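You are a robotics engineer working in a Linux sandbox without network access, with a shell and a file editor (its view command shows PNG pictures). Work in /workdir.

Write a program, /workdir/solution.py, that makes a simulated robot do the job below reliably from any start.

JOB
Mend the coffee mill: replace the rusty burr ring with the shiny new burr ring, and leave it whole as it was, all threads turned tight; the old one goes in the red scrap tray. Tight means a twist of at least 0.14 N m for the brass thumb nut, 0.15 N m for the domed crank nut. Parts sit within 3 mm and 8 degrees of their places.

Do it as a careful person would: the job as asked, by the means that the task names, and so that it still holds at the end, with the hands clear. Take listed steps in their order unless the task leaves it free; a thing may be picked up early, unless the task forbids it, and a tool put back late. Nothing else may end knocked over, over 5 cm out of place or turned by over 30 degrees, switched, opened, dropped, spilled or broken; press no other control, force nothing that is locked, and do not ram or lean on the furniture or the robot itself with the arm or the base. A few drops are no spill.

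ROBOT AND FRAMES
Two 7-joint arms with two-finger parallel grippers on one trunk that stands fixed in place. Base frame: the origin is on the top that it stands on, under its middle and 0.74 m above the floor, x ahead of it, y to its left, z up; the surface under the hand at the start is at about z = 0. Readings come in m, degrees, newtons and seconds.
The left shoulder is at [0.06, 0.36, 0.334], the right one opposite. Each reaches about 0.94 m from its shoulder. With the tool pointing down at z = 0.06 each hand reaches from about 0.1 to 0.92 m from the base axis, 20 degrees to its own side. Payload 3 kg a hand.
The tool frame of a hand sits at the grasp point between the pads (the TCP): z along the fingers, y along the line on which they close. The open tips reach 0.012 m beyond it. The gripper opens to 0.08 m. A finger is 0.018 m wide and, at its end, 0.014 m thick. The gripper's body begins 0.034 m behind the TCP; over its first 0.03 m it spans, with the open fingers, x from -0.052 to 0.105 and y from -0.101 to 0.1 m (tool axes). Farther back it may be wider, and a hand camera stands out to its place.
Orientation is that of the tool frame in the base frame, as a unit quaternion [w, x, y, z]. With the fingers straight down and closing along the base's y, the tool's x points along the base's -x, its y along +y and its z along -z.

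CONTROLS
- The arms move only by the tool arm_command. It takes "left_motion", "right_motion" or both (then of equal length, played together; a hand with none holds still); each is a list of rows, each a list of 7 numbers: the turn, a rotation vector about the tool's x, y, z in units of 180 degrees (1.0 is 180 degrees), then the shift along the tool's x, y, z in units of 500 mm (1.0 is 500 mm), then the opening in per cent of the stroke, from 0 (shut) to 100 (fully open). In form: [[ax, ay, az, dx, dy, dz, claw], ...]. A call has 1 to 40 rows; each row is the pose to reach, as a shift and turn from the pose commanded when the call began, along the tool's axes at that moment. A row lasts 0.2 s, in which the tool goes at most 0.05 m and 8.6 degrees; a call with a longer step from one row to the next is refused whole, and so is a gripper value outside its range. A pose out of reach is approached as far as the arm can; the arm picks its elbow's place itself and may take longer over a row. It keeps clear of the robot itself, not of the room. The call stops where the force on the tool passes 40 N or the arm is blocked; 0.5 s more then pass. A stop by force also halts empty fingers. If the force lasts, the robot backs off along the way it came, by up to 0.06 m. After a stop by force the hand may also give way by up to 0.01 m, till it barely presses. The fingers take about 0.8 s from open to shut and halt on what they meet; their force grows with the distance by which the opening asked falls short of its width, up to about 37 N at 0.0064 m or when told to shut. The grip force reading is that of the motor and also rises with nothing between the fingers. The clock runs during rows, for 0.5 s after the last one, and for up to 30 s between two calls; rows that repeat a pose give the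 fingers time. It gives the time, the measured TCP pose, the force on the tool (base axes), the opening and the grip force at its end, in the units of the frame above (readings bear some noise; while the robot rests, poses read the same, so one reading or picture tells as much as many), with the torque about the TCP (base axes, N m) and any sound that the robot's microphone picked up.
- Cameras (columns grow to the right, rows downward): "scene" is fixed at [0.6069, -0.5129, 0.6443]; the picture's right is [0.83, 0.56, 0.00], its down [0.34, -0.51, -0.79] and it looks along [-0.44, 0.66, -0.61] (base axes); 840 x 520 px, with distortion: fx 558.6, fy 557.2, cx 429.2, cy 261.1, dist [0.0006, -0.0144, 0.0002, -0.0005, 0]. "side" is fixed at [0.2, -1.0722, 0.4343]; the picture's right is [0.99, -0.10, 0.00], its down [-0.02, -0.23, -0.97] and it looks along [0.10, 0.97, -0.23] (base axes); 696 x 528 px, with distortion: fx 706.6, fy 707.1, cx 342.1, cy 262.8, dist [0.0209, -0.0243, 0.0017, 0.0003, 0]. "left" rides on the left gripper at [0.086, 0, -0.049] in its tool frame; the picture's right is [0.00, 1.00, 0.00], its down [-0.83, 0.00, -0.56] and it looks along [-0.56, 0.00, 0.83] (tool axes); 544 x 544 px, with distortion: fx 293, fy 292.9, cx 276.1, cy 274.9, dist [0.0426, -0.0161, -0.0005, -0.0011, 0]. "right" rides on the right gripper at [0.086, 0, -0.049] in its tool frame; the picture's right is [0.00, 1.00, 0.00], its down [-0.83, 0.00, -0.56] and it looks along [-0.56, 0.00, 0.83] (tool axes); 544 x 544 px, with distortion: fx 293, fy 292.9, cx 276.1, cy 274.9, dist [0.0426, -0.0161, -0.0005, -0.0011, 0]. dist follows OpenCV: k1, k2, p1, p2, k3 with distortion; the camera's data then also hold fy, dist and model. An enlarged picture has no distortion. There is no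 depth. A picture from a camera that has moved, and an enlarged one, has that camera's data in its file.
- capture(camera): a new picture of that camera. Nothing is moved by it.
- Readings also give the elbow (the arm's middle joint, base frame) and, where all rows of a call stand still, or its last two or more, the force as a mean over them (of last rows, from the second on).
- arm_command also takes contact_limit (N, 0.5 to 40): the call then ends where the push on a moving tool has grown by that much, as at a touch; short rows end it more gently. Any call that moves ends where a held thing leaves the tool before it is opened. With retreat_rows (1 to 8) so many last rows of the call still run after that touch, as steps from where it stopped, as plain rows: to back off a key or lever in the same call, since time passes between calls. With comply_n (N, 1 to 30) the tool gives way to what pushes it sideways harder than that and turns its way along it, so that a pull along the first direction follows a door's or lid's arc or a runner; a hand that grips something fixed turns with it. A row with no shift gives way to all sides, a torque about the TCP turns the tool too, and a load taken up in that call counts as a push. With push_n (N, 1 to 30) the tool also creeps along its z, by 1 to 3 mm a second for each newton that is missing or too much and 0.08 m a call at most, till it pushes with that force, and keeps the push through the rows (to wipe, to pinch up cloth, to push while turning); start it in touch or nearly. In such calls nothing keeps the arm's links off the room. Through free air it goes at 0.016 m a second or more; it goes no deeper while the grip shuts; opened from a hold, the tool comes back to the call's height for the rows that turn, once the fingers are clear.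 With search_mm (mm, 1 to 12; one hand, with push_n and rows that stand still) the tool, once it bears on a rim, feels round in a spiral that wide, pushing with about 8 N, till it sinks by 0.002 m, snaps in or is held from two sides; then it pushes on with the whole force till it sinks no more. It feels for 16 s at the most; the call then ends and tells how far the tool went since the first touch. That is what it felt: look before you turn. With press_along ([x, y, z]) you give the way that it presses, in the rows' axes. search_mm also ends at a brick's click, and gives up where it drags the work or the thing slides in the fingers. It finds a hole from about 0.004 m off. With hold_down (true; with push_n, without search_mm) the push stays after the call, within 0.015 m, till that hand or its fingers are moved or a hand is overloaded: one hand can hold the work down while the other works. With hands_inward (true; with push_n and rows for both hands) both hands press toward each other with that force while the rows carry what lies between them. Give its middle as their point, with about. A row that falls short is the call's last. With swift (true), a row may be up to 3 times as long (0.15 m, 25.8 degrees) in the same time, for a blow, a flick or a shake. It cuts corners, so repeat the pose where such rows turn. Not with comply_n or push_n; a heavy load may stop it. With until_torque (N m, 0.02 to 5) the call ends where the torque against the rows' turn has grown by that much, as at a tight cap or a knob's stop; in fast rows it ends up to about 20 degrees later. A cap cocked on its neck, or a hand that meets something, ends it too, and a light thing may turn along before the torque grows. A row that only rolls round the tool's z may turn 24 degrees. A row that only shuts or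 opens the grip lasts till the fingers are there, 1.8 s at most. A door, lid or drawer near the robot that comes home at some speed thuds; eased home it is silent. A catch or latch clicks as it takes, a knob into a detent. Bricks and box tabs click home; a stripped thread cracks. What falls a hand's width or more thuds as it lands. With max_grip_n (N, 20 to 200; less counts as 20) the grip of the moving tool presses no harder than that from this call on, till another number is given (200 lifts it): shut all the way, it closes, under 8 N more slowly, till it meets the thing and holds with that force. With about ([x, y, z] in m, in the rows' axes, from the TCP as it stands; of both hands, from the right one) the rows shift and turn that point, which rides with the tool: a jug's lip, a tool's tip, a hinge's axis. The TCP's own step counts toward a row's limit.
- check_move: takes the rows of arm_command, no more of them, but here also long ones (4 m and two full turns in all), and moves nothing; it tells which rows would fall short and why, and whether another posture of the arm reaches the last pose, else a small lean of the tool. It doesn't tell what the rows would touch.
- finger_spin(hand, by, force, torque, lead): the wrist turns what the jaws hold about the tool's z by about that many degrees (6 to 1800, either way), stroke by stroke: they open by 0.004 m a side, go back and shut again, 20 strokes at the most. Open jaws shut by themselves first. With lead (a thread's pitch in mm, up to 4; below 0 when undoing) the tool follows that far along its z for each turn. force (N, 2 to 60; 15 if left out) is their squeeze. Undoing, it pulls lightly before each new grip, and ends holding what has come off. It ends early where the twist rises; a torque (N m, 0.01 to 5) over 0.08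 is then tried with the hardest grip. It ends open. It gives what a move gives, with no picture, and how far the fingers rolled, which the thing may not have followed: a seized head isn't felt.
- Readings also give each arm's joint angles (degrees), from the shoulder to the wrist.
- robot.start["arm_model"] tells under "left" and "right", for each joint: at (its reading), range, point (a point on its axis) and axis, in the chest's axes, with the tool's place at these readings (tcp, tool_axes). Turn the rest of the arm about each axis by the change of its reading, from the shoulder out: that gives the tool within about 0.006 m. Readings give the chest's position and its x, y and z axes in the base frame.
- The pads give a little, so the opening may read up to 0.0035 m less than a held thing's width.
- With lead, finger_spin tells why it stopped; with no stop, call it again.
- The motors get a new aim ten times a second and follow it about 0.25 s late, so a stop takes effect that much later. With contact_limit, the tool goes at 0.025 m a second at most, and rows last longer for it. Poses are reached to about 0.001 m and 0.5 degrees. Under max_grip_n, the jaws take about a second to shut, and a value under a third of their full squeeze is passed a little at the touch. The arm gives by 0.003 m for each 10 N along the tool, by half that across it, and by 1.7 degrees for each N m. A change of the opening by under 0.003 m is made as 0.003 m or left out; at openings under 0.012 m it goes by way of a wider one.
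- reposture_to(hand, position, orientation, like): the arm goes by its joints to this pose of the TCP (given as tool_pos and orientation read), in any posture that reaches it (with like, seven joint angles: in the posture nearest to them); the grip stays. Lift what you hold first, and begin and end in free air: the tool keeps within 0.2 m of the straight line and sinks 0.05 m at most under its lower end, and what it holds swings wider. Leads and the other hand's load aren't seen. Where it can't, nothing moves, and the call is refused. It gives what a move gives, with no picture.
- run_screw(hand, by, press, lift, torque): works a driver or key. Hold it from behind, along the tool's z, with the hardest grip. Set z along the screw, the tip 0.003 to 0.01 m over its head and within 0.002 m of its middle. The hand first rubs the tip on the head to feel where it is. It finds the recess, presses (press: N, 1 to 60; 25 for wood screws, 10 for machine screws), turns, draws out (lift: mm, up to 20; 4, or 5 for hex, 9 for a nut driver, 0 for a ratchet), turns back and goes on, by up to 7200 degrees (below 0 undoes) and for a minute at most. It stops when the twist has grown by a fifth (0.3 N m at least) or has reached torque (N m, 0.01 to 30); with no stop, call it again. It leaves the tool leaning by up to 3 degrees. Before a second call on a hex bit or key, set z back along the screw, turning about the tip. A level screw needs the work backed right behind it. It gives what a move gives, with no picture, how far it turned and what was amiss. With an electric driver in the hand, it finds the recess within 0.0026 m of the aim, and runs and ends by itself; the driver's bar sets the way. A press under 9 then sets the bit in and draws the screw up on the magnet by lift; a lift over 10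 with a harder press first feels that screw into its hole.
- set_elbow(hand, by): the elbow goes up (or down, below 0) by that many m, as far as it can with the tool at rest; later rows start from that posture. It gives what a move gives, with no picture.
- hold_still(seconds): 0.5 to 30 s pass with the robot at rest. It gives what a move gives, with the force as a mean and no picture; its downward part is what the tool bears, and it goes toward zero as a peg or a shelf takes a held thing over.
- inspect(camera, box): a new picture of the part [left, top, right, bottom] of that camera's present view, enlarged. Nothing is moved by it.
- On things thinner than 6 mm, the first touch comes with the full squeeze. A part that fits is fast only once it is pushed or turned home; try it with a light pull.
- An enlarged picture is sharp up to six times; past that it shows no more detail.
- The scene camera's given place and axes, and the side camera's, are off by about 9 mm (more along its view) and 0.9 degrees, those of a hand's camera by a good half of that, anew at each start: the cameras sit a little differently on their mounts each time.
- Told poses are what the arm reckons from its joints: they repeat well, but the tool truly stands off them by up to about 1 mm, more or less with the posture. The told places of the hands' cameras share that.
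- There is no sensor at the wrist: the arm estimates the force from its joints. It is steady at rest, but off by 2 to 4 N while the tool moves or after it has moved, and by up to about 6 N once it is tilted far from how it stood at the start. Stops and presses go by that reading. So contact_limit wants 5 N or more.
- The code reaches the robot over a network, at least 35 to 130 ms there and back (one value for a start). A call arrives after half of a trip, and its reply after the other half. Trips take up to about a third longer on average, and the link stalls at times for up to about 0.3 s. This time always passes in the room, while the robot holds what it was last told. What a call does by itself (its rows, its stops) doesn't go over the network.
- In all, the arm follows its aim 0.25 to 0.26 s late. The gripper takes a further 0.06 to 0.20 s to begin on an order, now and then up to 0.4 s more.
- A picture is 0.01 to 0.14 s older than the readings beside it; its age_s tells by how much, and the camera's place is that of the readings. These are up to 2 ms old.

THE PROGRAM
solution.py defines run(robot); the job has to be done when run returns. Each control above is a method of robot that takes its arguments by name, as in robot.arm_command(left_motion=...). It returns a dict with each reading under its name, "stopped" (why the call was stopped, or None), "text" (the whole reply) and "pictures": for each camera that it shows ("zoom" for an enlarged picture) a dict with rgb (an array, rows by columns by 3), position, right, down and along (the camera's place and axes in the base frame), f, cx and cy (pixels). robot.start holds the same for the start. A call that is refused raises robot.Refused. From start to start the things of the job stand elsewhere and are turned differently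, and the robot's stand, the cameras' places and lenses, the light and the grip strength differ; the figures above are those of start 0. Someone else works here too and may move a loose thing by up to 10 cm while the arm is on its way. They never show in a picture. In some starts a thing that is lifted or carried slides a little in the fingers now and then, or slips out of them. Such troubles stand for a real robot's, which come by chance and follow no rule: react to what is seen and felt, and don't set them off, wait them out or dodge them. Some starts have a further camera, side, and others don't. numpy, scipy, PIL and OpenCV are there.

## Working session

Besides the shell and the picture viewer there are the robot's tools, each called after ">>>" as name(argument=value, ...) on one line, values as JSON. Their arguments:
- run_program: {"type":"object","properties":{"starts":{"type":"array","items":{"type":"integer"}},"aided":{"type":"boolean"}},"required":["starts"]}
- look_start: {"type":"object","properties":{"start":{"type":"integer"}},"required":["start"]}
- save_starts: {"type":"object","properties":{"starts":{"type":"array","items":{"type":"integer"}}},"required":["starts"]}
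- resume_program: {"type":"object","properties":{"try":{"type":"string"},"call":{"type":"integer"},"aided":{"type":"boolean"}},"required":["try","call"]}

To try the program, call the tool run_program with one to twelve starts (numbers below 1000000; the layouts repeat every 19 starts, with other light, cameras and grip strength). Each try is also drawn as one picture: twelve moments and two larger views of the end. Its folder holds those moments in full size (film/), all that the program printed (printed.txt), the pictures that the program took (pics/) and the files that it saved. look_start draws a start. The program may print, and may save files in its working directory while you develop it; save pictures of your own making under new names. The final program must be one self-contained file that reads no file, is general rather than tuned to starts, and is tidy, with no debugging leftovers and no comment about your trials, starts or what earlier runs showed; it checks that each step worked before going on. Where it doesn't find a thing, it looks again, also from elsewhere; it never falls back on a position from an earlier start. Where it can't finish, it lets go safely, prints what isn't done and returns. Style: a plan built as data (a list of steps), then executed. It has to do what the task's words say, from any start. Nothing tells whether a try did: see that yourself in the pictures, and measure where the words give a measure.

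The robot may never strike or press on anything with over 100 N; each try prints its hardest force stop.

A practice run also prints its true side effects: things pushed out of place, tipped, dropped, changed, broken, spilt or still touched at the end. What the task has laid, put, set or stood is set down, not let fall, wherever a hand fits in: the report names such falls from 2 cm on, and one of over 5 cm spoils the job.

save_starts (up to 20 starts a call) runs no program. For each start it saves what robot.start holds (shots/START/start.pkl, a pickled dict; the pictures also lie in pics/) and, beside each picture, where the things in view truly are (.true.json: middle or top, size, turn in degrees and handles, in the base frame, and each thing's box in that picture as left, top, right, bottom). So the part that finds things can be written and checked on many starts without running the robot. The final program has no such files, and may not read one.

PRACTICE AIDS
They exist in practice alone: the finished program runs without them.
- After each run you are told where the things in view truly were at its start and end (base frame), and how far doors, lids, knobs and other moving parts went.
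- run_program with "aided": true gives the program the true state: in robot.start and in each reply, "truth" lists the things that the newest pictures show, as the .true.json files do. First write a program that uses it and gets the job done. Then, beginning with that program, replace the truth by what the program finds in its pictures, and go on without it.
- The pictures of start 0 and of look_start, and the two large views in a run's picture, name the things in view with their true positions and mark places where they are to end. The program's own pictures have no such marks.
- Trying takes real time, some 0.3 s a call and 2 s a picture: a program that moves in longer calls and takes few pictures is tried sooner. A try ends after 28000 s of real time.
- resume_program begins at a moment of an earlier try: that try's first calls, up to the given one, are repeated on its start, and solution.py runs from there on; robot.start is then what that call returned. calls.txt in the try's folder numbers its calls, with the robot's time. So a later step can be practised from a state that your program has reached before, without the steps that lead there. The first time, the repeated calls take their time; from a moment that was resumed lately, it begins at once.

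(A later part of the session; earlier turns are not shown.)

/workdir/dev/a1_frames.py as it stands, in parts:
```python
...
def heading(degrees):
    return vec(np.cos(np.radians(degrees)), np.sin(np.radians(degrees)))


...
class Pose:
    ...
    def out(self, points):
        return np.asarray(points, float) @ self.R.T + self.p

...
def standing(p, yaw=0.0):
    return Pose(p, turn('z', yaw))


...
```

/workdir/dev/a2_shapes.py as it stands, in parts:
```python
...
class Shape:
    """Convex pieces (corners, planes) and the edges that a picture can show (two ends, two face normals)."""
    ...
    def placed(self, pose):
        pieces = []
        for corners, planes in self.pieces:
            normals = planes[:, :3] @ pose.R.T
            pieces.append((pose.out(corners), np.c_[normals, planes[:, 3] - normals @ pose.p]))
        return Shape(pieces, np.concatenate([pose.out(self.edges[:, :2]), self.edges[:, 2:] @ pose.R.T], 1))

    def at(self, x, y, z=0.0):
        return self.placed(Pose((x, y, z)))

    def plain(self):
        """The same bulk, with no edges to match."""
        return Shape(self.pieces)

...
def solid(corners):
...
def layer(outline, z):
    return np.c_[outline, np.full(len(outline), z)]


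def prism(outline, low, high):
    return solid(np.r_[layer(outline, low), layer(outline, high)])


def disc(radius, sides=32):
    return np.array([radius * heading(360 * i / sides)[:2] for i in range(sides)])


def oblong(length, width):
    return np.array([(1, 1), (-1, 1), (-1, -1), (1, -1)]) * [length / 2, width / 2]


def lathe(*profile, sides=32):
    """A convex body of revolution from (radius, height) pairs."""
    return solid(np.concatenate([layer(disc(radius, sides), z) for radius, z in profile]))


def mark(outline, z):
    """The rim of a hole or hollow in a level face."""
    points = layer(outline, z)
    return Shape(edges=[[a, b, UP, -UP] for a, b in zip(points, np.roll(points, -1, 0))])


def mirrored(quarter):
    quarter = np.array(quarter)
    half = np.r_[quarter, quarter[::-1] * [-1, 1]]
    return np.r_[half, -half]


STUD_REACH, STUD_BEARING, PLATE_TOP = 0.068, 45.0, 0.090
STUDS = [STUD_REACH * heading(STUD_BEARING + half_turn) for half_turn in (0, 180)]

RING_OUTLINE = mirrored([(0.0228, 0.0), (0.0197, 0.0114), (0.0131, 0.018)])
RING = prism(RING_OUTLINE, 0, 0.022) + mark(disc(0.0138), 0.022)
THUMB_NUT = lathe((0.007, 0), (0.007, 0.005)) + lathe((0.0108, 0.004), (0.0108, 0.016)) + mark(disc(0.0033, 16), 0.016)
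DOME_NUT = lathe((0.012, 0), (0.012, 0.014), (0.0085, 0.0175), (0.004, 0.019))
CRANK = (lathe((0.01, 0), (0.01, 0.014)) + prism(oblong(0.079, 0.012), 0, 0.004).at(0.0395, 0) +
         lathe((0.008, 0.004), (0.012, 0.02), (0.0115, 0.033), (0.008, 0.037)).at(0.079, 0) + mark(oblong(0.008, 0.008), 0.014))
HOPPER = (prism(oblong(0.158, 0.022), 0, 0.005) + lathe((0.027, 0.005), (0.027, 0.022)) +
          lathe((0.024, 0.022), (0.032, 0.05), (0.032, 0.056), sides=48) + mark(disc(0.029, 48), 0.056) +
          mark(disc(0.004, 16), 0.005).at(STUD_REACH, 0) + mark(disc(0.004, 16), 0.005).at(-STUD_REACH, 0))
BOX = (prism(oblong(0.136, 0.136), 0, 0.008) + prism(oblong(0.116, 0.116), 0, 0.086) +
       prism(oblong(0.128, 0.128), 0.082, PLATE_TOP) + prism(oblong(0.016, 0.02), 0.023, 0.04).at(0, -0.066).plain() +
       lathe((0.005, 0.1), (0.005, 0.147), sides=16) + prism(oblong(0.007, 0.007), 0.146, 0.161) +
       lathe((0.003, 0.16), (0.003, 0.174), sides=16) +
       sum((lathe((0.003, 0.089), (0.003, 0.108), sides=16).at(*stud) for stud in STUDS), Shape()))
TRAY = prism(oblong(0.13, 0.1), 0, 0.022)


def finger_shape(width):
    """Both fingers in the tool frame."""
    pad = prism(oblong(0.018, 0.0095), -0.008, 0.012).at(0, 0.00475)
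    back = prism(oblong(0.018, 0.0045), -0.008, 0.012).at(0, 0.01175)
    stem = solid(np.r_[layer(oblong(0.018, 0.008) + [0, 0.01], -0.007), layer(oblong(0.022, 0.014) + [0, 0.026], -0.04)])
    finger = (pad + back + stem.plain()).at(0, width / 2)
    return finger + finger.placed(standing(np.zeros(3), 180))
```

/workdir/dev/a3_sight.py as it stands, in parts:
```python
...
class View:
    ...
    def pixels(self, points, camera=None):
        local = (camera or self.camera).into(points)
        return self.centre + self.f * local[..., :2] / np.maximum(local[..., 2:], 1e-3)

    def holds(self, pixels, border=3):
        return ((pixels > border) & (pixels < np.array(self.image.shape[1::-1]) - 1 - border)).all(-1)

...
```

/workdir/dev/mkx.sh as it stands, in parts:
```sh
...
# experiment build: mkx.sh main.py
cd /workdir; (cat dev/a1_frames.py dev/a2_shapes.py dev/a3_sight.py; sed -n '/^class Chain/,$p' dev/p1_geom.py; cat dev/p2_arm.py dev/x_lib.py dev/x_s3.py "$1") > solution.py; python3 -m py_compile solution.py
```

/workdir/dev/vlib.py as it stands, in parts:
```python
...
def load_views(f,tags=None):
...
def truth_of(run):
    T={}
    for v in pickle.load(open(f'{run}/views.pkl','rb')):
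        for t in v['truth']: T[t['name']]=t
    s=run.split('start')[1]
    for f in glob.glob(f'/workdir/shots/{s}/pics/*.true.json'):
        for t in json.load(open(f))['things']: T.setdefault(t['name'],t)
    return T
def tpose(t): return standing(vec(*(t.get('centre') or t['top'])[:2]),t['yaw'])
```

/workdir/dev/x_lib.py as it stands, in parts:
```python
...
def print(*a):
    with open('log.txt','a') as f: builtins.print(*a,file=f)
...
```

```bash
cd /workdir; sed -n '/def strokes/,/return s.play/p' runs/014_start3/solution.py; cut -c1-200 runs/014_start3/printed.txt | head -50;  sed -n '/^def run/,$p' runs/015_start3/solution.py; sed -n '/^def main/,$p' runs/021_start3/solution.py
```

```text
def strokes(n,deg,shut,opened,pitch=0.001,z0=0.0,a0=0.0,last_hold=False):
    """rows for n strokes of deg (positive tightens), starting open at the stroke's start"""
    rows=[];k=int(np.ceil(abs(deg)/23.9)); z=z0
    row=lambda a,z,c:[0,0,a/180,0,0,z/0.5,c]
    for s in range(n):
        rows.append(row(a0,z,shut))
        dz=deg/360*pitch
        for i in range(1,k+1): rows.append(row(a0+deg*i/k,z+dz*i/k,shut))
        z+=dz
        rows.append(row(a0+deg,z,shut))
        if last_hold and s==n-1: break
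        rows.append(row(a0+deg,z,opened))
        for i in range(1,k+1): rows.append(row(a0+deg*(k-i)/k,z,opened))
        rows.append(row(a0,z,opened))
    return rows
def proj(p,X):
    d=np.asarray(X,float)-p['position']; z=d@p['along']
    return np.stack([p['cx']+p['f']*(d@p['right'])/z,p['cy']+p['f']*(d@p['down'])/z],-1)
class Hand:
    def __init__(s,robot,h):
        s.r=robot; s.h=h
        s.last=robot.start if h+'_tool_pos' in robot.start else robot.hold_still(seconds=0.5)
        s.yaw=90.; s.sync(); s.claw=s.last[h+'_gripper_width']/0.0008
    def meas(s): return np.array(s.last[s.h+'_tool_pos']),q2R(s.last[s.h+'_orientation'])
    def sync(s):
        s.p,s.R=s.meas(); y=np.degrees(np.arctan2(-s.R[0,1],s.R[1,1])); s.yaw=s.yaw+(y-s.yaw+180)%360-180
    def show(s,tag=''):
        r=s.last;h=s.h;p,R=s.meas(); e=np.degrees(Rot.from_matrix(R@s.R.T).as_rotvec())
        print(f"{tag} t{r['time']} p{np.round(p,4)} err{np.round((p-s.p)*1000,1)} {np.round(e,1)} yaw{s.yaw:.0f} F{r[h+'_ft_force']} T{r[h+'_wrist_torque']} w{r[h+'_gripper_width']} {r[h+'_gripper_force']} J{np.round(r[h+'_joint angles']).astype(int).tolist()}",r['stopped'] or '',extra(r).split('joints allow')[0][:-6])
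    def play(s,pts,tag='',**k):
        """pts: list of (p,yaw,claw)"""
        rows=[]
        for p,yaw,c in pts:
            rv=Rot.from_matrix(s.R.T@down(yaw)).as_rotvec()
            n=np.linalg.norm(rv); want=-np.radians(yaw-s.yaw)
            if n>1e-6 and abs(rv[2]-want)>np.pi: rv=rv*(n-2*np.pi)/n
            rows.append([*map(float,rv/np.pi),*map(float,s.R.T@(np.array(p)-s.p)/0.5),float(c)])
        s.last=s.r.arm_command(**{s.h+'_motion':rows},**k)
        s.claw=pts[-1][2]
        if s.last['stopped'] or 'out of reach' in s.last['text']:
            s.yaw=pts[-1][1]; s.sync()
        else: s.p=np.array(pts[-1][0],float); s.yaw=pts[-1][1]; s.R=down(s.yaw)
        if tag is not None: s.show(tag)
        return s.last
    def line(s,p0,y0,p,yaw,c,step=0.04,ang=8):
        p0=np.array(p0);p=np.array(p)
        n=int(max(1,np.ceil(np.linalg.norm(p-p0)/step),np.ceil(abs(yaw-y0)/ang)))
        return [(p0+(p-p0)*i/n,y0+(yaw-y0)*i/n,c) for i in range(1,n+1)]
    def go(s,p=None,yaw=None,w=None,step=0.04,ang=8,hold=0,tag='go',**k):
        pts=s.line(s.p,s.yaw,s.p if p is None else p,s.yaw if yaw is None else yaw,s.claw if w is None else w/0.0008,step,ang)
        return s.play(pts+[pts[-1]]*hold,tag,**k)
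    def strokes(s,n,deg,ws,wo,back=True,pitch=0.001,**k):
        """deg>0 loosens (yaw grows)"""
        pts=[];p=s.p.copy();y=s.yaw;a,o=ws/0.0008,wo/0.0008
        for i in range(n):
            q=p+[0,0,deg/360*pitch]
            pts+=[(p,y,a)]+s.line(p,y,q,y+deg,a,ang=23.9)+[(q,y+deg,a)]
            if back or i<n-1: pts+=[(q,y+deg,o)]+s.line(q,y+deg,q,y,o,ang=23.9)
            p=q
        return s.play(pts,'strokes',**k)
go t107.5 p[0.2108 0.1924 0.2399] err[ 0.1  0.3 -0.1] [ 0.1 -0.2 -0.2] yaw113 F[-0.1, -1.1, -0.3] T[0.16, -0.07, -0.1] w0.0323 0.0 J[54, 11, 22, 120, -6, 50, -34]  
go t108.7 p[0.2105 0.1926 0.1508] err[-0.2  0.5  0.8] [ 0.1 -0.2  0.1] yaw113 F[-0.7, -0.9, 0.9] T[0.03, -0.16, -0.05] w0.0323 0.1 J[57, 20, 18, 122, -10, 39, -32]  
go t110.2 p[0.2108 0.1927 0.1151] err[0.1 0.6 0.1] [ 0.1 -0.2  0.1] yaw113 F[1.3, -2.7, 1.2] T[0.19, 0.13, 0.13] w0.0323 0.1 J[58, 24, 16, 122, -12, 35, -30]  
fix t110.9 p[0.2109 0.1926 0.1151] err[0.3 1.  0.2] [ 0.1 -0.2  0.1] yaw113 F[1.3, -2.6, 1.3] T[0.17, 0.13, 0.13] w0.0323 0.1 J[58, 24, 16, 122, -12, 35, -30]  
strokes t120.3 p[0.2105 0.1922 0.1159] err[-0.1  0.6  0.2] [ 0.3 -0.1 -0.4] yaw113 F[0.0, -3.2, 0.3] T[0.27, -0.09, -0.06] w0.03 0.0 J[57, 24, 17, 123, -12, 35, -30]  
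   T coffee mill box [0.275, 0.17, 0.087] -64.0 0 [0.0, 0.174]
   T brass thumb nut [0.339, 0.148, 0.103] -64.0 0 [0.095, 0.111]
   T brass thumb nut [0.21, 0.192, 0.104] -134.0 0 [0.096, 0.112]
strokes t129.8 p[0.2105 0.1921 0.1162] err[-0.1  0.5 -0.3] [ 0.3 -0.1 -0.6] yaw113 F[0.3, 0.0, 1.2] T[-0.11, -0.08, 0.0] w0.0302 0.0 J[57, 24, 18, 123, -12, 35, -29]  
   T coffee mill box [0.274, 0.17, 0.087] -64.0 0 [0.0, 0.174]
   T brass thumb nut [0.339, 0.148, 0.103] -64.0 0 [0.095, 0.111]
   T brass thumb nut [0.21, 0.192, 0.105] 154.0 0 [0.097, 0.113]
strokes t139.4 p[0.2103 0.1919 0.1181] err[-0.3  0.3  0.8] [ 0.2 -0.4 -0.6] yaw113 F[-0.1, -0.6, -0.1] T[-0.06, -0.02, -0.08] w0.0301 0.0 J[57, 24, 18, 123, -13, 35, -29]  
   T coffee mill box [0.274, 0.17, 0.087] -64.0 0 [0.0, 0.174]
   T brass thumb nut [0.339, 0.148, 0.103] -64.0 0 [0.095, 0.111]
   T brass thumb nut [0.21, 0.193, 0.105] 81.0 0 [0.097, 0.113]
strokes t148.9 p[0.2105 0.1927 0.1187] err[-0.1  1.1  0.6] [ 0.1 -0.1 -0.6] yaw113 F[0.6, -0.4, 0.2] T[-0.01, 0.13, -0.02] w0.03 0.0 J[58, 24, 16, 122, -11, 35, -30]  
   T coffee mill box [0.274, 0.17, 0.087] -64.0 0 [0.0, 0.174]
   T brass thumb nut [0.339, 0.148, 0.103] -64.0 0 [0.095, 0.111]
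   T brass thumb nut [0.21, 0.193, 0.106] 10.0 0 [0.098, 0.114]
strokes t158.3 p[0.2105 0.1925 0.1195] err[-0.1  0.9  0.6] [ 0.1 -0.3 -0.6] yaw113 F[2.5, -0.6, 0.4] T[0.11, 0.24, -0.17] w0.0302 0.1 J[58, 24, 16, 122, -12, 35, -30]  
   T coffee mill box [0.274, 0.171, 0.087] -64.0 0 [0.0, 0.174]
   T brass thumb nut [0.338, 0.148, 0.103] -64.0 0 [0.095, 0.111]
   T brass thumb nut [0.21, 0.193, 0.107] -62.0 0 [0.099, 0.115]
strokes t168.0 p[0.2105 0.1924 0.1195] err[-0.1  0.8 -0.2] [ 0.2 -0.4 -0.4] yaw113 F[-0.1, -1.3, 1.2] T[0.03, -0.06, 0.07] w0.03 0.1 J[58, 24, 17, 123, -12, 35, -30]  
   T coffee mill box [0.274, 0.171, 0.087] -64.0 0 [0.0, 0.174]
   T brass thumb nut [0.338, 0.149, 0.103] -64.0 0 [0.095, 0.111]
   T brass thumb nut [0.21, 0.193, 0.108] -135.0 0 [0.1, 0.116]
strokes t177.3 p[0.2108 0.1923 0.1207] err[0.2 0.7 0.2] [ 0.2 -0.3 -0.7] yaw113 F[0.7, -0.9, 1.2] T[-0.02, 0.08, -0.12] w0.0302 0.2 J[58, 23, 16, 123, -12, 35, -30]  
   T coffee mill box [0.274, 0.171, 0.087] -64.0 0 [0.0, 0.174]
   T brass thumb nut [0.338, 0.149, 0.103] -64.0 0 [0.095, 0.111]
   T brass thumb nut [0.209, 0.193, 0.109] 155.0 0 [0.101, 0.117]
strokes t186.7 p[0.211  0.1926 0.1209] err[ 0.4  1.  -0.4] [ 0.1 -0.1 -0.6] yaw113 F[0.5, -1.4, 1.7] T[-0.03, 0.06, -0.18] w0.0302 0.2 J[57, 23, 17, 122, -12, 36, -30]  
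   T coffee mill box [0.274, 0.172, 0.087] -64.0 0 [0.0, 0.174]
   T brass thumb nut [0.338, 0.149, 0.103] -64.0 0 [0.095, 0.111]
   T brass thumb nut [0.209, 0.193, 0.109] 85.0 0 [0.101, 0.117]
strokes t194.7 p[0.2102 0.1933 0.1227] err[-0.4  1.7  0.6] [ 0.6 -0.3  0.4] yaw209 F[-1.4, 1.1, 0.9] T[0.27, -0.04, -0.01] w0.0209 18.7 J[42, 26, 33, 122, -24, 37, -118]  
   T coffee mill box [0.274, 0.171, 0.087] -64.0 0 [0.0, 0.174]
   T brass thumb nut [0.338, 0.15, 0.103] -64.0 0 [0.095, 0.111]
   T brass thumb nut [0.209, 0.193, 0.11] 18.0 0 [0.102, 0.118]
go t196.6 p[0.2104 0.1931 0.126 ] err[-0.2  1.5 -0.1] [ 0.5 -0.5  0.4] yaw209 F[0.2, 3.1, -1.4] T[0.01, -0.02, -0.11] w0.0209 18.7 J[41, 26, 34, 122, -24, 38, -118]  
   T coffee mill box [0.274, 0.171, 0.087] -64.0 0 [0.0, 0.174]
   T brass thumb nut [0.338, 0.149, 0.103] -64.0 0 [0.095, 0.111]
   T brass thumb nut [0.209, 0.193, 0.113] 17.0 1 [0.105, 0.121]
go t198.6 p[0.2105 0.1923 0.138 ] err[-0.1  0.7 -0.1] [ 0.3 -0.4 -0.1] yaw209 F[1.0, -0.5, -0.2] T[-0.01, 0.15, -0.24] w0.0209 19.1 J[40, 24, 34, 122, -22, 39, -118]  
   T coffee mill box [0.274, 0.171, 0.087] -64.0 0 [0.0, 0.174]
   T brass thumb nut [0.338, 0.149, 0.103] -64.0 0 [0.095, 0.111]
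   T brass thumb nut [0.21, 0.192, 0.125] 17.0 1 [0.117, 0.133]
go t199.5 p[0.2104 0.1922 0.191 ] err[0. 0. 0.] [0. 0. 0.] yaw208 F[1.7, -2.3, -1.4] T[0.24, 0.21, -0.12] w0.0209 19.2 J[37, 18, 38, 122, -17, 45, -122]  right hand out of reach, approached as far as 
repo t202.3 p[0.1403 0.11   0.2496] err[ 0.3  0.  -0.4] [ 0.2  0.3 -0. ] yaw120 F[0.6, -2.1, -1.0] T[0.23, 0.14, -0.14] w0.0209 18.8 J[77, -6, 3, 138, 1, 47, -40]  
def run(robot):
    robot=Resumed(robot); A=Arm(robot,'right'); leaf=standing(vec(0.49,0.045),-92)@Pose((0,-0.0965,0))
    c=vec(0.2745,0.171); y=-64
    G=lambda c,y,z: tool(c+z*UP+0.006*heading(y),y,45)
    A.go(A.aim.at_height(0.3))
    visit(A,[G(c,y,z) for z in (0.24,0.16,0.106)],leaf); A.grip(0.05); zoom(A,c+0.1*UP,130)
    A.go(G(c,y,0.15),shift=0.02); show(A,'mid','box'); zoom(A,c+0.1*UP,150)
    A.go(G(c,y,0.106),shift=0.006); show(A,'down','box','rusty'); zoom(A,None,120)
    A.grip(0); show(A,'grip','box','rusty'); zoom(A,None,120)
    A.go(G(c,y,0.12),shift=0.002); show(A,'lift','box','rusty')
    A.go(G(c,y,0.21),shift=0.01); show(A,'lift','box','rusty'); zoom(A,None,120)
    A.go(G(c,y,0.26))
    t=vec(0.176,-0.197)
    visit(A,[G(t,27,z) for z in (0.24,0.12,0.028)],leaf); robot.capture(camera='right')
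    A.go(G(t,27,0.04)); A.go(G(t,27,0.0285),shift=0.0015); show(A,'tray','rusty','tray'); A.grip(0.05); show(A,'open','rusty','tray')
    A.go(G(t,27,0.1)); zoom(A,t,150); A.go(G(t,27,0.24))
    visit(A,[G(c,y,z) for z in (0.24,0.16,0.106)],leaf); zoom(A,c+0.09*UP,130)
    n=vec(0.262,-0.001)
    visit(A,[G(n,11,z) for z in (0.24,0.12,0.024)],leaf); A.go(G(n,11,0.08)); zoom(A,n+0.02*UP,90)
    A.go(G(n,11,0.024),shift=0.01); show(A,'down','new'); zoom(A,None,120); A.grip(0); show(A,'grip','new'); zoom(A,None,120)
    A.go(G(n,11,0.24)); show(A,'up','new')
    visit(A,[G(c,y,z) for z in (0.24,0.16,0.106)],leaf); A.go(G(c,y,0.205)); show(A,'above','new','box'); zoom(A,None,120)
    A.go(G(c,y,0.15),shift=0.01); show(A,'on spindle','new','box'); zoom(A,None,120)
    A.go(G(c,y,0.122),shift=0.005); show(A,'near','new','box'); zoom(A,None,120)
    for z in (0.116,0.112,0.109,0.106,0.104):
        A.go(G(c,y,z),shift=0.001,rest=2); show(A,f'z{z}','new','box')
    A.grip(0.05); show(A,'open','new','box'); zoom(A,None,120)
    A.go(G(c,y,0.24),shift=0.02); show(A,'away','new','box'); zoom(A,c+0.1*UP,130)
def main(robot):
    robot=Resumed(robot); A=Arm(robot,'right'); S=c+0.068*heading(161); A.opening=0.018
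    z=0.1192; A.aim=tool(S+0.119*UP,161); first=True
    for i in range(30):
        z1=max(z-0.001*(48 if first else 95)/360,0.114)
        if not first: A.grip(0.018)
        T0=A.torque[2]
        must(A.go(tool(S+z1*UP,161-47.5),0.018,angle=23.9,rest=1),A); T1=A.torque[2]; F=A.force.copy(); n1=nut(A); e=wrap(A.pose.yaw-A.aim.yaw); zz=A.pose.p[2]
        A.grip(0.03); T2=A.torque[2]
        print(i,f'z{z1:.4f} {zz:.4f} T {T0:.2f} {T1:.2f} {T2:.2f} d {T1-T2:.2f} F{F} {A.force} lag{e:.1f}',n1,nut(A),extra(A.reply)[:60],A.reply['time'])
        if abs(T1-T2)>0.15: break
        must(A.go(tool(S+z1*UP,161+47.5),0.03,angle=23.9),A); z=z1; first=False
```

```bash
cd /workdir; cut -c1-210 runs/019_start3/log.txt; cut -c1-210 runs/020_start3/log.txt | grep -v '^   T coffee'
```

```text
visit slack20 clear56 q[ 61. -18.  -0. 149.  -0.  48. -25.] t382.8 p[ 0.2621 -0.0008  0.26  ] err[0.1 0.2 0. ] [-0.  -0.2  0. ] F[ 0.5 -1.8 -0.9] T[0.13 0.08 0.  ] w0.0498 J[62, -18, -1, 149, 0, 48, -25]  
   reaches True
   T coffee mill box [0.274, 0.171, 0.087] -64.0 0 [0.0, 0.174]
   fit [ 2.621e-01 -1.000e-04  0.000e+00] 10.4 0.0 0.39
grip t390.0 p[ 0.262  -0.0003  0.0163] err[-0.1 -0.2  0.3] [-0.  -0.2  0. ] F[ 0.2 -1.6 -0.5] T[ 0.12 -0.09  0.08] w0.044 J[60, 22, 0, 151, -2, 7, -24]  right 
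   T shiny new burr ring [0.262, -0.001, 0.011] 11.0 0 [0.0, 0.022]
   T coffee mill box [0.274, 0.171, 0.087] -64.0 0 [0.0, 0.174]
set t394.7 p[ 0.2802 -0.0398  0.0168] err[0.2 0.2 0.3] [-0.  -0.2  0. ] F[ 0.3 -2.2  2.1] T[0.11 0.   0.02] w0.0539 J[55, 21, 0, 155, -3, 4, -28]  right 
   T shiny new burr ring [0.28, -0.04, 0.011] 11.0 0 [0.0, 0.022]
visit slack43 clear7 q[ 40.   4.   4. 129.  22.  87.  23.] t398.8 p[ 0.2852 -0.0385  0.2395] err[-0.7  0.4 -0.5] [-0.2 -0.  -0.2] F[ 2.3 -2.2  1.1] T[-0.01 -0.15 -0.37] w0.0539 J[45, 4, -2, 129, 22, 88, 24]  
   reaches True
   T coffee mill box [0.274, 0.171, 0.087] -64.0 0 [0.0, 0.174]
   fit [ 0.2805 -0.0405  0.    ] 10.5 0.0 0.68
down t404.3 p[ 0.2865 -0.0392  0.0241] err[0.  0.2 0.1] [ 0.  -0.   0.1] F[ 2.8 -3.8  1.6] T[ 0.06  0.07 -0.23] w0.0498 J[40, 31, 5, 128, 24, 62, 15]  right 
   T shiny new burr ring [0.28, -0.04, 0.011] 11.0 0 [0.0, 0.022]
grip t405.4 p[ 0.2863 -0.0396  0.0238] err[-0.2 -0.2 -0.2] [ 0.  -0.   0.1] F[ 3.4 -3.2  2. ] T[-0.01  0.13 -0.25] w0.0358 J[40, 31, 5, 129, 24, 62, 15]  right 
   T shiny new burr ring [0.28, -0.041, 0.011] 11.0 0 [0.0, 0.022]
   T coffee mill box [0.274, 0.171, 0.087] -64.0 0 [0.0, 0.174]
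visit slack41 clear85 q[ 66.   5.  -4. 133.  74.  36.  66.] t409.4 p[0.277  0.1656 0.2398] err[-0.1 -0.2 -0.2] [-0.2  0.2 -0.1] F[-1.1 -2.2  2.4] T[-0.27 -0.28 -0.19] w0.0358 J[62, 5, 0, 133, 74, 36, 66]  
   reaches True
above t410.2 p[0.2778 0.1664 0.2056] err[0.7 0.6 0.6] [-0.   0.1 -0. ] F[ 0.4 -2.8  0.7] T[-0.07 -0.14 -0.22] w0.0358 J[67, 10, -4, 132, 80, 36, 60]  right 
   T coffee mill box [0.274, 0.171, 0.087] -64.0 0 [0.0, 0.174]
   T shiny new burr ring [0.275, 0.172, 0.193] -64.0 0 [0.182, 0.204]
   T coffee mill box [0.274, 0.171, 0.087] -64.0 0 [0.0, 0.174]
on spindle t412.1 p[0.2771 0.1658 0.1499] err[-0.  -0.  -0.1] [-0.1  0.1 -0.1] F[ 0.1 -3.   2.8] T[-0.14 -0.07  0.03] w0.0358 J[66, 17, -3, 130, 88, 35, 51]  right 
   T coffee mill box [0.274, 0.171, 0.087] -64.0 0 [0.0, 0.174]
   T shiny new burr ring [0.274, 0.171, 0.137] -64.0 0 [0.126, 0.148]
   T coffee mill box [0.274, 0.171, 0.087] -64.0 0 [0.0, 0.174]
near t413.9 p[0.2767 0.1664 0.1219] err[-0.4  0.6 -0.1] [-0.1  0.2  0. ] F[-0.5 -2.1  1.2] T[-0.07 -0.09 -0.03] w0.0358 J[65, 21, -2, 129, 91, 35, 46]  right 
   T coffee mill box [0.274, 0.171, 0.087] -64.0 0 [0.0, 0.174]
   T shiny new burr ring [0.274, 0.172, 0.109] -64.0 0 [0.098, 0.12]
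   T coffee mill box [0.274, 0.171, 0.087] -64.0 0 [0.0, 0.174]
z0.116 t416.1 p[0.2769 0.1664 0.1168] err[-0.2  0.6  0.8] [-0.1  0.2  0. ] F[-0.2 -2.1  0.7] T[-0.05 -0.33 -0.09] w0.0358 J[65, 22, -2, 128, 92, 35, 46]  right 
   T coffee mill box [0.274, 0.171, 0.087] -64.0 0 [0.0, 0.174]
   T shiny new burr ring [0.274, 0.172, 0.104] -64.0 0 [0.093, 0.115]
z0.112 t418.1 p[0.2769 0.166  0.1121] err[-0.2  0.2  0.1] [-0.1  0.2  0. ] F[-0.7 -1.5  1.4] T[-0.19 -0.23  0.04] w0.0358 J[65, 22, -2, 128, 92, 35, 45]  right 
   T coffee mill box [0.274, 0.171, 0.087] -64.0 0 [0.0, 0.174]
   T shiny new burr ring [0.274, 0.171, 0.099] -64.0 0 [0.088, 0.11]
z0.109 t419.9 p[0.2768 0.1663 0.1098] err[-0.3  0.5  0.8] [-0.1  0.2  0. ] F[-0.1 -2.9  1.3] T[-0.12 -0.17 -0.01] w0.0358 J[65, 22, -2, 128, 93, 35, 44]  right 
   T coffee mill box [0.274, 0.171, 0.087] -64.0 0 [0.0, 0.174]
   T shiny new burr ring [0.274, 0.172, 0.097] -64.0 0 [0.086, 0.108]
z0.107 t421.4 p[0.2767 0.1666 0.1077] err[-0.4  0.8  0.7] [-0.1  0.2  0. ] F[-0.1 -3.4  2.2] T[-0.17 -0.21 -0.08] w0.0358 J[65, 23, -2, 128, 93, 35, 44]  right 
   T coffee mill box [0.274, 0.171, 0.087] -64.0 0 [0.0, 0.174]
   T shiny new burr ring [0.274, 0.172, 0.095] -64.0 0 [0.084, 0.106]
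z0.106 t422.8 p[0.2772 0.1661 0.1064] err[0.1 0.3 0.4] [-0.3  0.2  0.1] F[-1.8 -3.8  2.7] T[-0.32 -0.14 -0.04] w0.0358 J[65, 23, -2, 128, 93, 35, 44]  right 
   T coffee mill box [0.274, 0.171, 0.087] -64.0 0 [0.0, 0.174]
   T shiny new burr ring [0.274, 0.172, 0.094] -64.0 0 [0.082, 0.105]
z0.105 t424.1 p[0.2771 0.1661 0.1061] err[-0.   0.3  1.1] [-0.1  0.2  0. ] F[-0.7 -3.   3.4] T[-0.3  -0.2  -0.07] w0.0358 J[65, 23, -2, 128, 93, 35, 44]  right 
   T coffee mill box [0.274, 0.171, 0.087] -64.0 0 [0.0, 0.174]
   T shiny new burr ring [0.274, 0.172, 0.093] -64.0 0 [0.082, 0.104]
open t425.1 p[0.2771 0.1662 0.106 ] err[-0.   0.4  1. ] [-0.1  0.2  0. ] F[-0.5 -2.9  4.4] T[-0.28 -0.2  -0.07] w0.0498 J[65, 23, -2, 128, 93, 35, 44]  right 
   T coffee mill box [0.274, 0.171, 0.087] -64.0 0 [0.0, 0.174]
   T shiny new burr ring [0.274, 0.172, 0.093] -64.0 0 [0.082, 0.104]
   T coffee mill box [0.274, 0.171, 0.087] -64.0 0 [0.0, 0.174]
away t427.2 p[0.2768 0.1655 0.24  ] err[-0.3 -0.3  0. ] [-0.1  0.2  0. ] F[ 0.4 -2.5  1.9] T[-0.11 -0.1  -0.42] w0.0498 J[65, 5, -2, 133, 74, 36, 66]  right 
   T coffee mill box [0.274, 0.171, 0.087] -64.0 0 [0.0, 0.174]
   T shiny new burr ring [0.274, 0.172, 0.093] -64.0 0 [0.082, 0.104]
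   T coffee mill box [0.274, 0.171, 0.087] -64.0 0 [0.0, 0.174]
visit slack16 clear84 q[  5. -22.  -1. 153.  -0.  49. -35.] t431.2 p[ 0.4502 -0.3308  0.2603] err[ 0.2 -0.8  0.3] [0.1 0.1 0.1] F[ 0.5  0.6 -0.6] T[-0.18  0.09 -0.13] w0.0498 J[6, -22, -2, 153, -1, 49, -35]  
   reaches True
   T copper hopper [0.45, -0.33, 0.028] -140.0 0 [0.0, 0.056]
   T coffee mill box [0.274, 0.171, 0.087] -64.0 0 [0.0, 0.174]
   fit [ 0.4499 -0.3309  0.    ] -140.4 0.0 0.5
grip t439.1 p[ 0.4498 -0.3305  0.0549] err[-0.1  0.4 -0.1] [-0.  -0.3  0. ] F[ 1.9 -0.2 -0.2] T[0.11 0.09 0.01] w0.0638 J[6, 13, -1, 157, 1, 10, -36]  right 
   T copper hopper [0.45, -0.331, 0.028] -140.0 0 [0.0, 0.056]
visit slack51 clear126 q[ 65.   9.   3. 119.  -1.  53. -93.] t443.4 p[0.2734 0.1715 0.2594] err[-1.1  0.3 -0.6] [0.  0.2 0.4] F[ 0.5 -0.3 -1.3] T[ 0.06  0.01 -0.06] w0.0638 J[62, 9, 6, 119, -1, 53, -92]  
   reaches True
above t443.4 p[0.2734 0.1715 0.2594] err[-1.1  0.3 -0.6] [0.  0.2 0.4] F[ 0.5 -0.3 -1.3] T[ 0.06  0.01 -0.06] w0.0638 J[62, 9, 6, 119, -1, 53, -92]  
   T copper hopper [0.274, 0.171, 0.232] -19.0 0 [0.204, 0.261]
near t446.1 p[0.2744 0.1714 0.172 ] err[-0.1  0.2  0. ] [0.  0.2 0.1] F[ 0.6 -2.1 -0.8] T[ 0.18 -0.04 -0.18] w0.0638 J[61, 17, 7, 122, -3, 41, -91]  right 
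   T copper hopper [0.275, 0.171, 0.145] -19.0 0 [0.116, 0.174]
z0.163 t448.4 p[0.2741 0.1708 0.1629] err[-0.4 -0.4 -0.1] [0.  0.2 0.1] F[ 2.3 -1.6 -1.1] T[ 0.12  0.29 -0.06] w0.0638 J[61, 18, 7, 122, -3, 40, -91]  right 
   T copper hopper [0.275, 0.171, 0.136] -19.0 0 [0.107, 0.164]
z0.158 t450.1 p[0.2739 0.1713 0.1585] err[-0.6  0.1  0.5] [0.  0.2 0.2] F[ 2.2 -0.6 -0.5] T[0.13 0.24 0.06] w0.0638 J[61, 18, 7, 122, -3, 40, -91]  right 
   T copper hopper [0.275, 0.171, 0.132] -19.0 0 [0.103, 0.16]
z0.15 t452.3 p[0.2739 0.1713 0.1504] err[-0.6  0.1  0.4] [0.  0.2 0.1] F[ 0.4 -1.1 -0.9] T[-0.01  0.06  0.03] w0.0638 J[61, 19, 7, 122, -3, 39, -91]  right 
   T copper hopper [0.274, 0.171, 0.123] -19.0 1 [0.095, 0.152]
z0.146 t453.9 p[0.2739 0.1711 0.1458] err[-0.6 -0.1 -0.2] [0.  0.2 0.2] F[-2.4 -1.  -0.9] T[ 0.03 -0.03  0.02] w0.0638 J[61, 20, 7, 122, -3, 38, -91]  right 
   T copper hopper [0.274, 0.171, 0.119] -19.0 1 [0.09, 0.147]
z0.145 t455.0 p[0.2739 0.1712 0.1453] err[-0.6  0.   0.3] [0.  0.1 0.1] F[-0.1 -0.8 -0.5] T[0.03 0.   0.  ] w0.0638 J[61, 20, 7, 123, -4, 38, -91]  right 
   T copper hopper [0.275, 0.171, 0.118] -19.0 0 [0.09, 0.147]
z0.144 t456.2 p[0.2739 0.1713 0.1451] err[-0.6  0.1  1.1] [0.1 0.1 0.1] F[ 0.1 -1.3  0.9] T[ 0.06 -0.01 -0.01] w0.0638 J[61, 20, 7, 123, -4, 38, -91]  right 
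   T copper hopper [0.275, 0.171, 0.118] -19.0 0 [0.09, 0.147]
open t457.3 p[0.274  0.1713 0.1442] err[-0.5  0.1  0.2] [0.1 0.1 0.1] F[ 0.3 -0.9  1.6] T[ 0.06  0.02 -0.02] w0.0798 J[61, 20, 7, 123, -4, 38, -91]  right 
   T copper hopper [0.275, 0.171, 0.118] -19.0 0 [0.09, 0.146]
visit slack6 clear40 q[-15. -59.  50. 164.  45.  70. -61.] t462.2 p[ 0.3101 -0.1899  0.2604] err[0.1 0.1 0.4] [ 0.2 -0.   0. ] F[-0.3  0.9  1.6] T[-0.17 -0.02 -0.08] w0.0798 J[-12, -57, 48, 164, 42, 68, -59]  
   reaches True
   fit [ 0.3109 -0.1894  0.    ] 0.0 0.0 0.72
grip t469.5 p[ 0.3106 -0.1892  0.0191] err[-0.3  0.2  0.1] [ 0.1 -0.1  0. ] F[ 1.7 -1.5  1.6] T[0.21 0.11 0.02] w0.0209 J[-81, -26, 136, 159, 88, 18, -89]  right 
   T brass thumb nut [0.31, -0.19, 0.008] -137.0 0 [0.0, 0.016]
   T brass thumb nut [0.171, 0.139, 0.008] -29.0 180 [0.0, 0.016]
visit slack52 clear65 q[ 72.   9.   3. 119.  -0.  53. -86.] t475.1 p[0.2094 0.1938 0.2601] err[-0.8  0.5  0.1] [ 0.1 -0.1  0.1] F[ 0.9 -3.7 -0.4] T[ 0.26 -0.14 -0.01] w0.0209 J[70, 9, 5, 119, -1, 53, -86]  
   reaches True
over t477.3 p[0.2101 0.1934 0.1352] err[-0.1  0.1  0.2] [ 0.2 -0.  -0. ] F[-0.7 -2.7  1.2] T[ 0.25 -0.2  -0.05] w0.0209 J[69, 21, 6, 123, -3, 37, -84]  right 
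   T brass thumb nut [0.211, 0.193, 0.124] -36.0 0 [0.116, 0.132]
   T brass thumb nut [0.171, 0.139, 0.008] -29.0 180 [0.0, 0.016]
z0.128 t479.9 p[0.2104 0.1937 0.1284] err[0.2 0.4 0.4] [ 0.1 -0.  -0. ] F[-0.4 -2.5  1.5] T[ 0.29 -0.05  0.04] w0.0209 J[69, 22, 6, 123, -4, 36, -84]  right 
   T brass thumb nut [0.211, 0.193, 0.117] -36.0 0 [0.109, 0.125]
   T brass thumb nut [0.171, 0.139, 0.008] -29.0 180 [0.0, 0.016]
z0.126 t481.5 p[0.2102 0.1935 0.1262] err[-0.   0.2  0.2] [ 0.1 -0.  -0. ] F[ 0.5 -2.5  0.5] T[0.27 0.08 0.  ] w0.0209 J[69, 22, 6, 123, -4, 36, -84]  right 
   T brass thumb nut [0.211, 0.193, 0.115] -36.0 0 [0.107, 0.123]
   T brass thumb nut [0.171, 0.139, 0.008] -29.0 180 [0.0, 0.016]
z0.124 t483.0 p[0.2099 0.1936 0.1257] err[-0.3  0.3  1.7] [ 0.1 -0.  -0. ] F[-0.7 -3.2  3.4] T[ 0.25  0.06 -0.01] w0.0209 J[69, 22, 6, 122, -4, 36, -84]  right 
   T brass thumb nut [0.211, 0.193, 0.114] -36.0 0 [0.106, 0.122]
   T brass thumb nut [0.171, 0.139, 0.008] -29.0 180 [0.0, 0.016]
z0.122 t484.6 p[0.2092 0.1933 0.1226] err[-1.  -0.   0.6] [ 0.  0. -0.] F[-0.6 -1.9  0.2] T[0.15 0.12 0.  ] w0.0209 J[69, 22, 6, 123, -4, 35, -84]  right 
   T brass thumb nut [0.21, 0.193, 0.111] -36.0 0 [0.103, 0.119]
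   T brass thumb nut [0.171, 0.139, 0.008] -29.0 180 [0.0, 0.016]
z0.121 t485.9 p[0.2092 0.1933 0.1216] err[-1.  -0.   0.6] [ 0.1  0.1 -0. ] F[-2.  -1.4  0.1] T[0.   0.14 0.01] w0.0209 J[69, 22, 6, 123, -4, 35, -84]  right 
   T brass thumb nut [0.21, 0.193, 0.11] -36.0 1 [0.102, 0.118]
   T brass thumb nut [0.171, 0.139, 0.008] -29.0 180 [0.0, 0.016]
z0.12 t487.3 p[0.209  0.1932 0.1203] err[-1.2 -0.1  0.3] [ 0.1  0.1 -0. ] F[-2.5 -0.2  0.3] T[-0.05  0.24  0.04] w0.0209 J[69, 22, 6, 123, -4, 35, -84]  right 
   T brass thumb nut [0.21, 0.193, 0.109] -36.0 0 [0.101, 0.117]
   T brass thumb nut [0.171, 0.139, 0.008] -29.0 180 [0.0, 0.016]
z0.119 t488.7 p[0.209  0.1932 0.1203] err[-1.2 -0.1  1.3] [ 0.2  0.1 -0. ] F[-2.4 -1.4  2.8] T[-0.03  0.22  0.02] w0.0209 J[69, 22, 6, 123, -4, 35, -84]  right 
   T brass thumb nut [0.21, 0.193, 0.109] -36.0 0 [0.101, 0.117]
   T brass thumb nut [0.171, 0.139, 0.008] -29.0 180 [0.0, 0.016]
```

```bash
cd /workdir; python3 - <<'E'
s=open('dev/a2_shapes.py').read()
i=s.index('STUD_REACH, STUD_BEARING')
s=s[:i]+'''STUD_REACH, STUD_BEARING, PLATE_TOP = 0.068, 45.0, 0.090
STUDS = [STUD_REACH * heading(STUD_BEARING + half_turn) for half_turn in (0, 180)]
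KNOB_REACH = 0.079

RING_OUTLINE = mirrored([(0.0228, 0.0), (0.0197, 0.0114), (0.0131, 0.018)])
RING = prism(RING_OUTLINE, 0, 0.022) + mark(disc(0.0138), 0.022)
THUMB_NUT = lathe((0.007, 0), (0.007, 0.005)) + lathe((0.0108, 0.004), (0.0108, 0.016)) + mark(disc(0.0033, 16), 0.016)
DOME_NUT = (lathe((0.0073, 0), (0.0073, 0.006)) + lathe((0.012, 0.0052), (0.012, 0.0139)) +
            lathe((0.011, 0.013), (0.011, 0.017), (0.004, 0.019)) + mark(disc(0.011), 0.017))
CRANK = (lathe((0.01, 0), (0.01, 0.014)) + mark(oblong(0.008, 0.008), 0.014) +
         prism(oblong(KNOB_REACH, 0.012), 0, 0.004).at(KNOB_REACH / 2, 0) +
         lathe((0.008, 0.004), (0.012, 0.02), (0.0115, 0.033), (0.008, 0.037)).at(KNOB_REACH, 0))
HOPPER = (prism(mirrored([(0.0788, 0.0088), (0.0768, 0.0108)]), 0, 0.005) + lathe((0.0294, 0.004), (0.0294, 0.016)) +
          lathe((0.028, 0.016), (0.028, 0.022)).plain() + lathe((0.028, 0.022), (0.031, 0.04), (0.0317, 0.056), sides=48) +
          mark(disc(0.0289, 48), 0.056) + mark(disc(0.01), 0.0567) +
          mark(disc(0.0036, 16), 0.005).at(STUD_REACH, 0) + mark(disc(0.0036, 16), 0.005).at(-STUD_REACH, 0))
BOX = (prism(oblong(0.136, 0.136), 0, 0.008) + prism(oblong(0.116, 0.116), 0, 0.086) +
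       prism(oblong(0.128, 0.128), 0.082, PLATE_TOP) + prism(oblong(0.016, 0.02), 0.023, 0.04).at(0, -0.066).plain() +
       lathe((0.005, 0.1), (0.005, 0.147), sides=16) + prism(oblong(0.007, 0.007), 0.146, 0.161) +
       lathe((0.003, 0.16), (0.003, 0.174), sides=16) +
       sum((lathe((0.003, 0.089), (0.003, 0.108), sides=16).at(*stud) for stud in STUDS), Shape()))
TRAY = prism(mirrored([(0.065, 0.042), (0.0627, 0.0477), (0.057, 0.05)]), 0, 0.022)
LEAFLET = solid([(x, y, z) for x in (-0.21, 0.21) for y, z in ((0, 0), (0.139, 0.265), (0.193, 0))])


def finger_shape(width):
    """Both fingers in the tool frame."""
    pad = prism(oblong(0.018, 0.014), -0.0063, 0.009).at(0, 0.007)
    stem = solid(np.r_[layer(oblong(0.018, 0.012) + [0, 0.01], -0.006), layer(oblong(0.024, 0.024) + [0, 0.032], -0.04)])
    finger = (pad + stem).plain().at(0, width / 2)
    return finger + finger.placed(standing(np.zeros(3), 180))
'''
open('dev/a2_shapes.py','w').write(s)
E
cat > /tmp/c1.py <<'E'
exec(open('/workdir/dev/vlib.py').read())
runs=sorted(glob.glob('runs/029_*'))+sorted(glob.glob('runs/017_*'))
for r in runs:
    V=load_views(r+'/views.pkl'); T=truth_of(r)
    print(r,[ (v.tag,v.image.shape[0],round(v.f)) for v in V] if r.endswith('start10') else '')
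    for v in V:
        if v.tag!='survey': continue
        rgb=cv2.GaussianBlur(v.image,(0,0),1)+4
        tab=np.median(rgb[60:330,100:444].reshape(-1,3),0); n=rgb/tab
        def samp(P):
            u=v.pixels(np.array(P)); u=u[v.holds(u)]
            if not len(u): return '-'
            c=n[u[:,1].astype(int),u[:,0].astype(int)]; q=np.c_[c.max(1),c[:,1]/c[:,0],c[:,2]/c[:,0]]
            return ' '.join(f'{a:.2f}-{b:.2f}' for a,b in np.percentile(q,[20,80],axis=0).T)
        m=tpose(T['coffee mill box']); t=tpose(T['scrap'])
        print('  tab',tab.round(),'wood',samp(m.out([(x,y,0.09) for s in (1,-1) for x in (s*.03,s*.04,s*.05) for y in (-s*.035,-s*.045,-s*.055)])),'| red',samp(t.out([(x,y,0.01) for x in (-.04,-.02,0,.02,.04) for y in (-.03,0,.03)])))
E
python3 /tmp/c1.py
```

```text
runs/029_start0 
  tab [230. 206. 173.] wood 0.38-0.68 0.54-0.82 0.27-0.73 | red 0.57-0.89 0.16-0.21 0.12-0.15
  tab [208. 188. 159.] wood 0.50-0.61 0.50-0.55 0.21-0.30 | red 0.60-0.89 0.13-0.17 0.09-0.12
runs/029_start1 
  tab [187. 183. 169.] wood 0.65-0.94 0.61-0.87 0.40-0.83 | red 0.68-0.93 0.17-0.21 0.13-0.19
  tab [181. 176. 160.] wood 0.60-0.70 0.56-0.60 0.30-0.39 | red 0.85-1.00 0.18-0.22 0.14-0.19
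runs/029_start11 
  tab [197. 189. 172.] wood - | red 0.85-0.98 0.19-0.34 0.15-0.30
  tab [183. 175. 159.] wood 0.55-0.69 0.54-0.63 0.28-0.44 | red 0.97-1.06 0.33-0.50 0.29-0.47
runs/029_start2 
  tab [177. 160. 133.] wood 0.46-0.80 0.46-1.02 0.16-1.11 | red 0.73-0.93 0.19-0.23 0.13-0.18
  tab [181. 163. 135.] wood 0.46-0.56 0.47-0.56 0.17-0.39 | red 0.80-0.95 0.13-0.18 0.10-0.13
runs/029_start4 
  tab [229. 210. 182.] wood 0.66-0.73 0.68-0.74 0.52-0.62 | red 0.94-1.06 0.22-0.30 0.18-0.27
  tab [204. 187. 162.] wood 0.57-0.90 0.51-0.77 0.21-0.68 | red 0.90-1.00 0.17-0.28 0.11-0.25
runs/029_start5 
  tab [165. 163. 155.] wood 0.47-0.85 0.55-0.98 0.36-0.97 | red 0.80-0.93 0.19-0.22 0.17-0.19
  tab [179. 177. 168.] wood 0.61-0.90 0.58-0.81 0.36-0.73 | red 0.78-0.93 0.18-0.21 0.15-0.19
runs/029_start6 
  tab [173. 159. 140.] wood 0.33-0.66 0.33-0.57 0.16-0.33 | red 0.67-0.96 0.16-0.23 0.12-0.19
  tab [204. 188. 166.] wood 0.45-0.59 0.52-0.57 0.24-0.36 | red 0.76-0.94 0.18-0.22 0.13-0.18
runs/029_start7 
  tab [173. 171. 163.] wood 0.19-0.61 0.52-0.55 0.26-0.44 | red 0.81-0.95 0.23-0.35 0.20-0.33
  tab [181. 178. 171.] wood 0.46-0.54 0.50-0.59 0.24-0.39 | red 0.94-1.02 0.28-0.44 0.27-0.45
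runs/029_start8 
  tab [177. 171. 156.] wood 0.57-0.85 0.55-0.78 0.29-0.69 | red 0.76-0.93 0.17-0.22 0.13-0.18
  tab [167. 160. 145.] wood 0.54-0.71 0.52-0.58 0.25-0.37 | red 0.67-1.09 0.12-0.33 0.11-0.30
runs/029_start9 
  tab [179. 173. 155.] wood 0.42-0.91 0.54-0.86 0.41-0.79 | red 0.73-0.89 0.17-0.21 0.12-0.17
  tab [172. 165. 147.] wood 0.54-0.81 0.53-0.68 0.24-0.51 | red 0.72-0.98 0.13-0.24 0.10-0.20
runs/017_start10 [('survey', 544, 293), ('surveyzoom', 544, 537), ('survey', 544, 293), ('surveyzoom', 544, 537), ('cal', 544, 474), ('cal', 544, 474), ('cal', 544, 474), ('nut', 544, 801), ('nut', 544, 801), ('newring', 544, 1141)]
  tab [181. 174. 152.] wood 0.49-0.92 0.60-0.81 0.38-0.71 | red 0.57-0.86 0.18-0.23 0.13-0.18
  tab [168. 162. 141.] wood 0.47-0.75 0.52-0.60 0.23-0.38 | red 0.53-0.84 0.15-0.17 0.11-0.14
runs/017_start11 
  tab [169. 160. 145.] wood - | red 0.98-1.10 0.28-0.36 0.24-0.33
  tab [182. 173. 158.] wood 0.61-0.72 0.56-0.67 0.29-0.50 | red 1.04-1.13 0.31-0.50 0.27-0.46
runs/017_start12 
  tab [173. 167. 154.] wood 0.44-0.53 0.54-0.68 0.28-0.51 | red 0.85-1.05 0.23-0.32 0.18-0.27
  tab [162. 157. 142.] wood 0.49-0.57 0.50-0.54 0.21-0.29 | red 0.87-0.99 0.15-0.25 0.11-0.22
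runs/017_start15 
  tab [169. 161. 150.] wood 0.43-0.53 0.50-0.59 0.20-0.38 | red 0.73-0.89 0.13-0.16 0.10-0.13
  tab [171. 163. 152.] wood 0.47-0.52 0.48-0.53 0.21-0.26 | red 0.76-0.91 0.12-0.15 0.09-0.12
```

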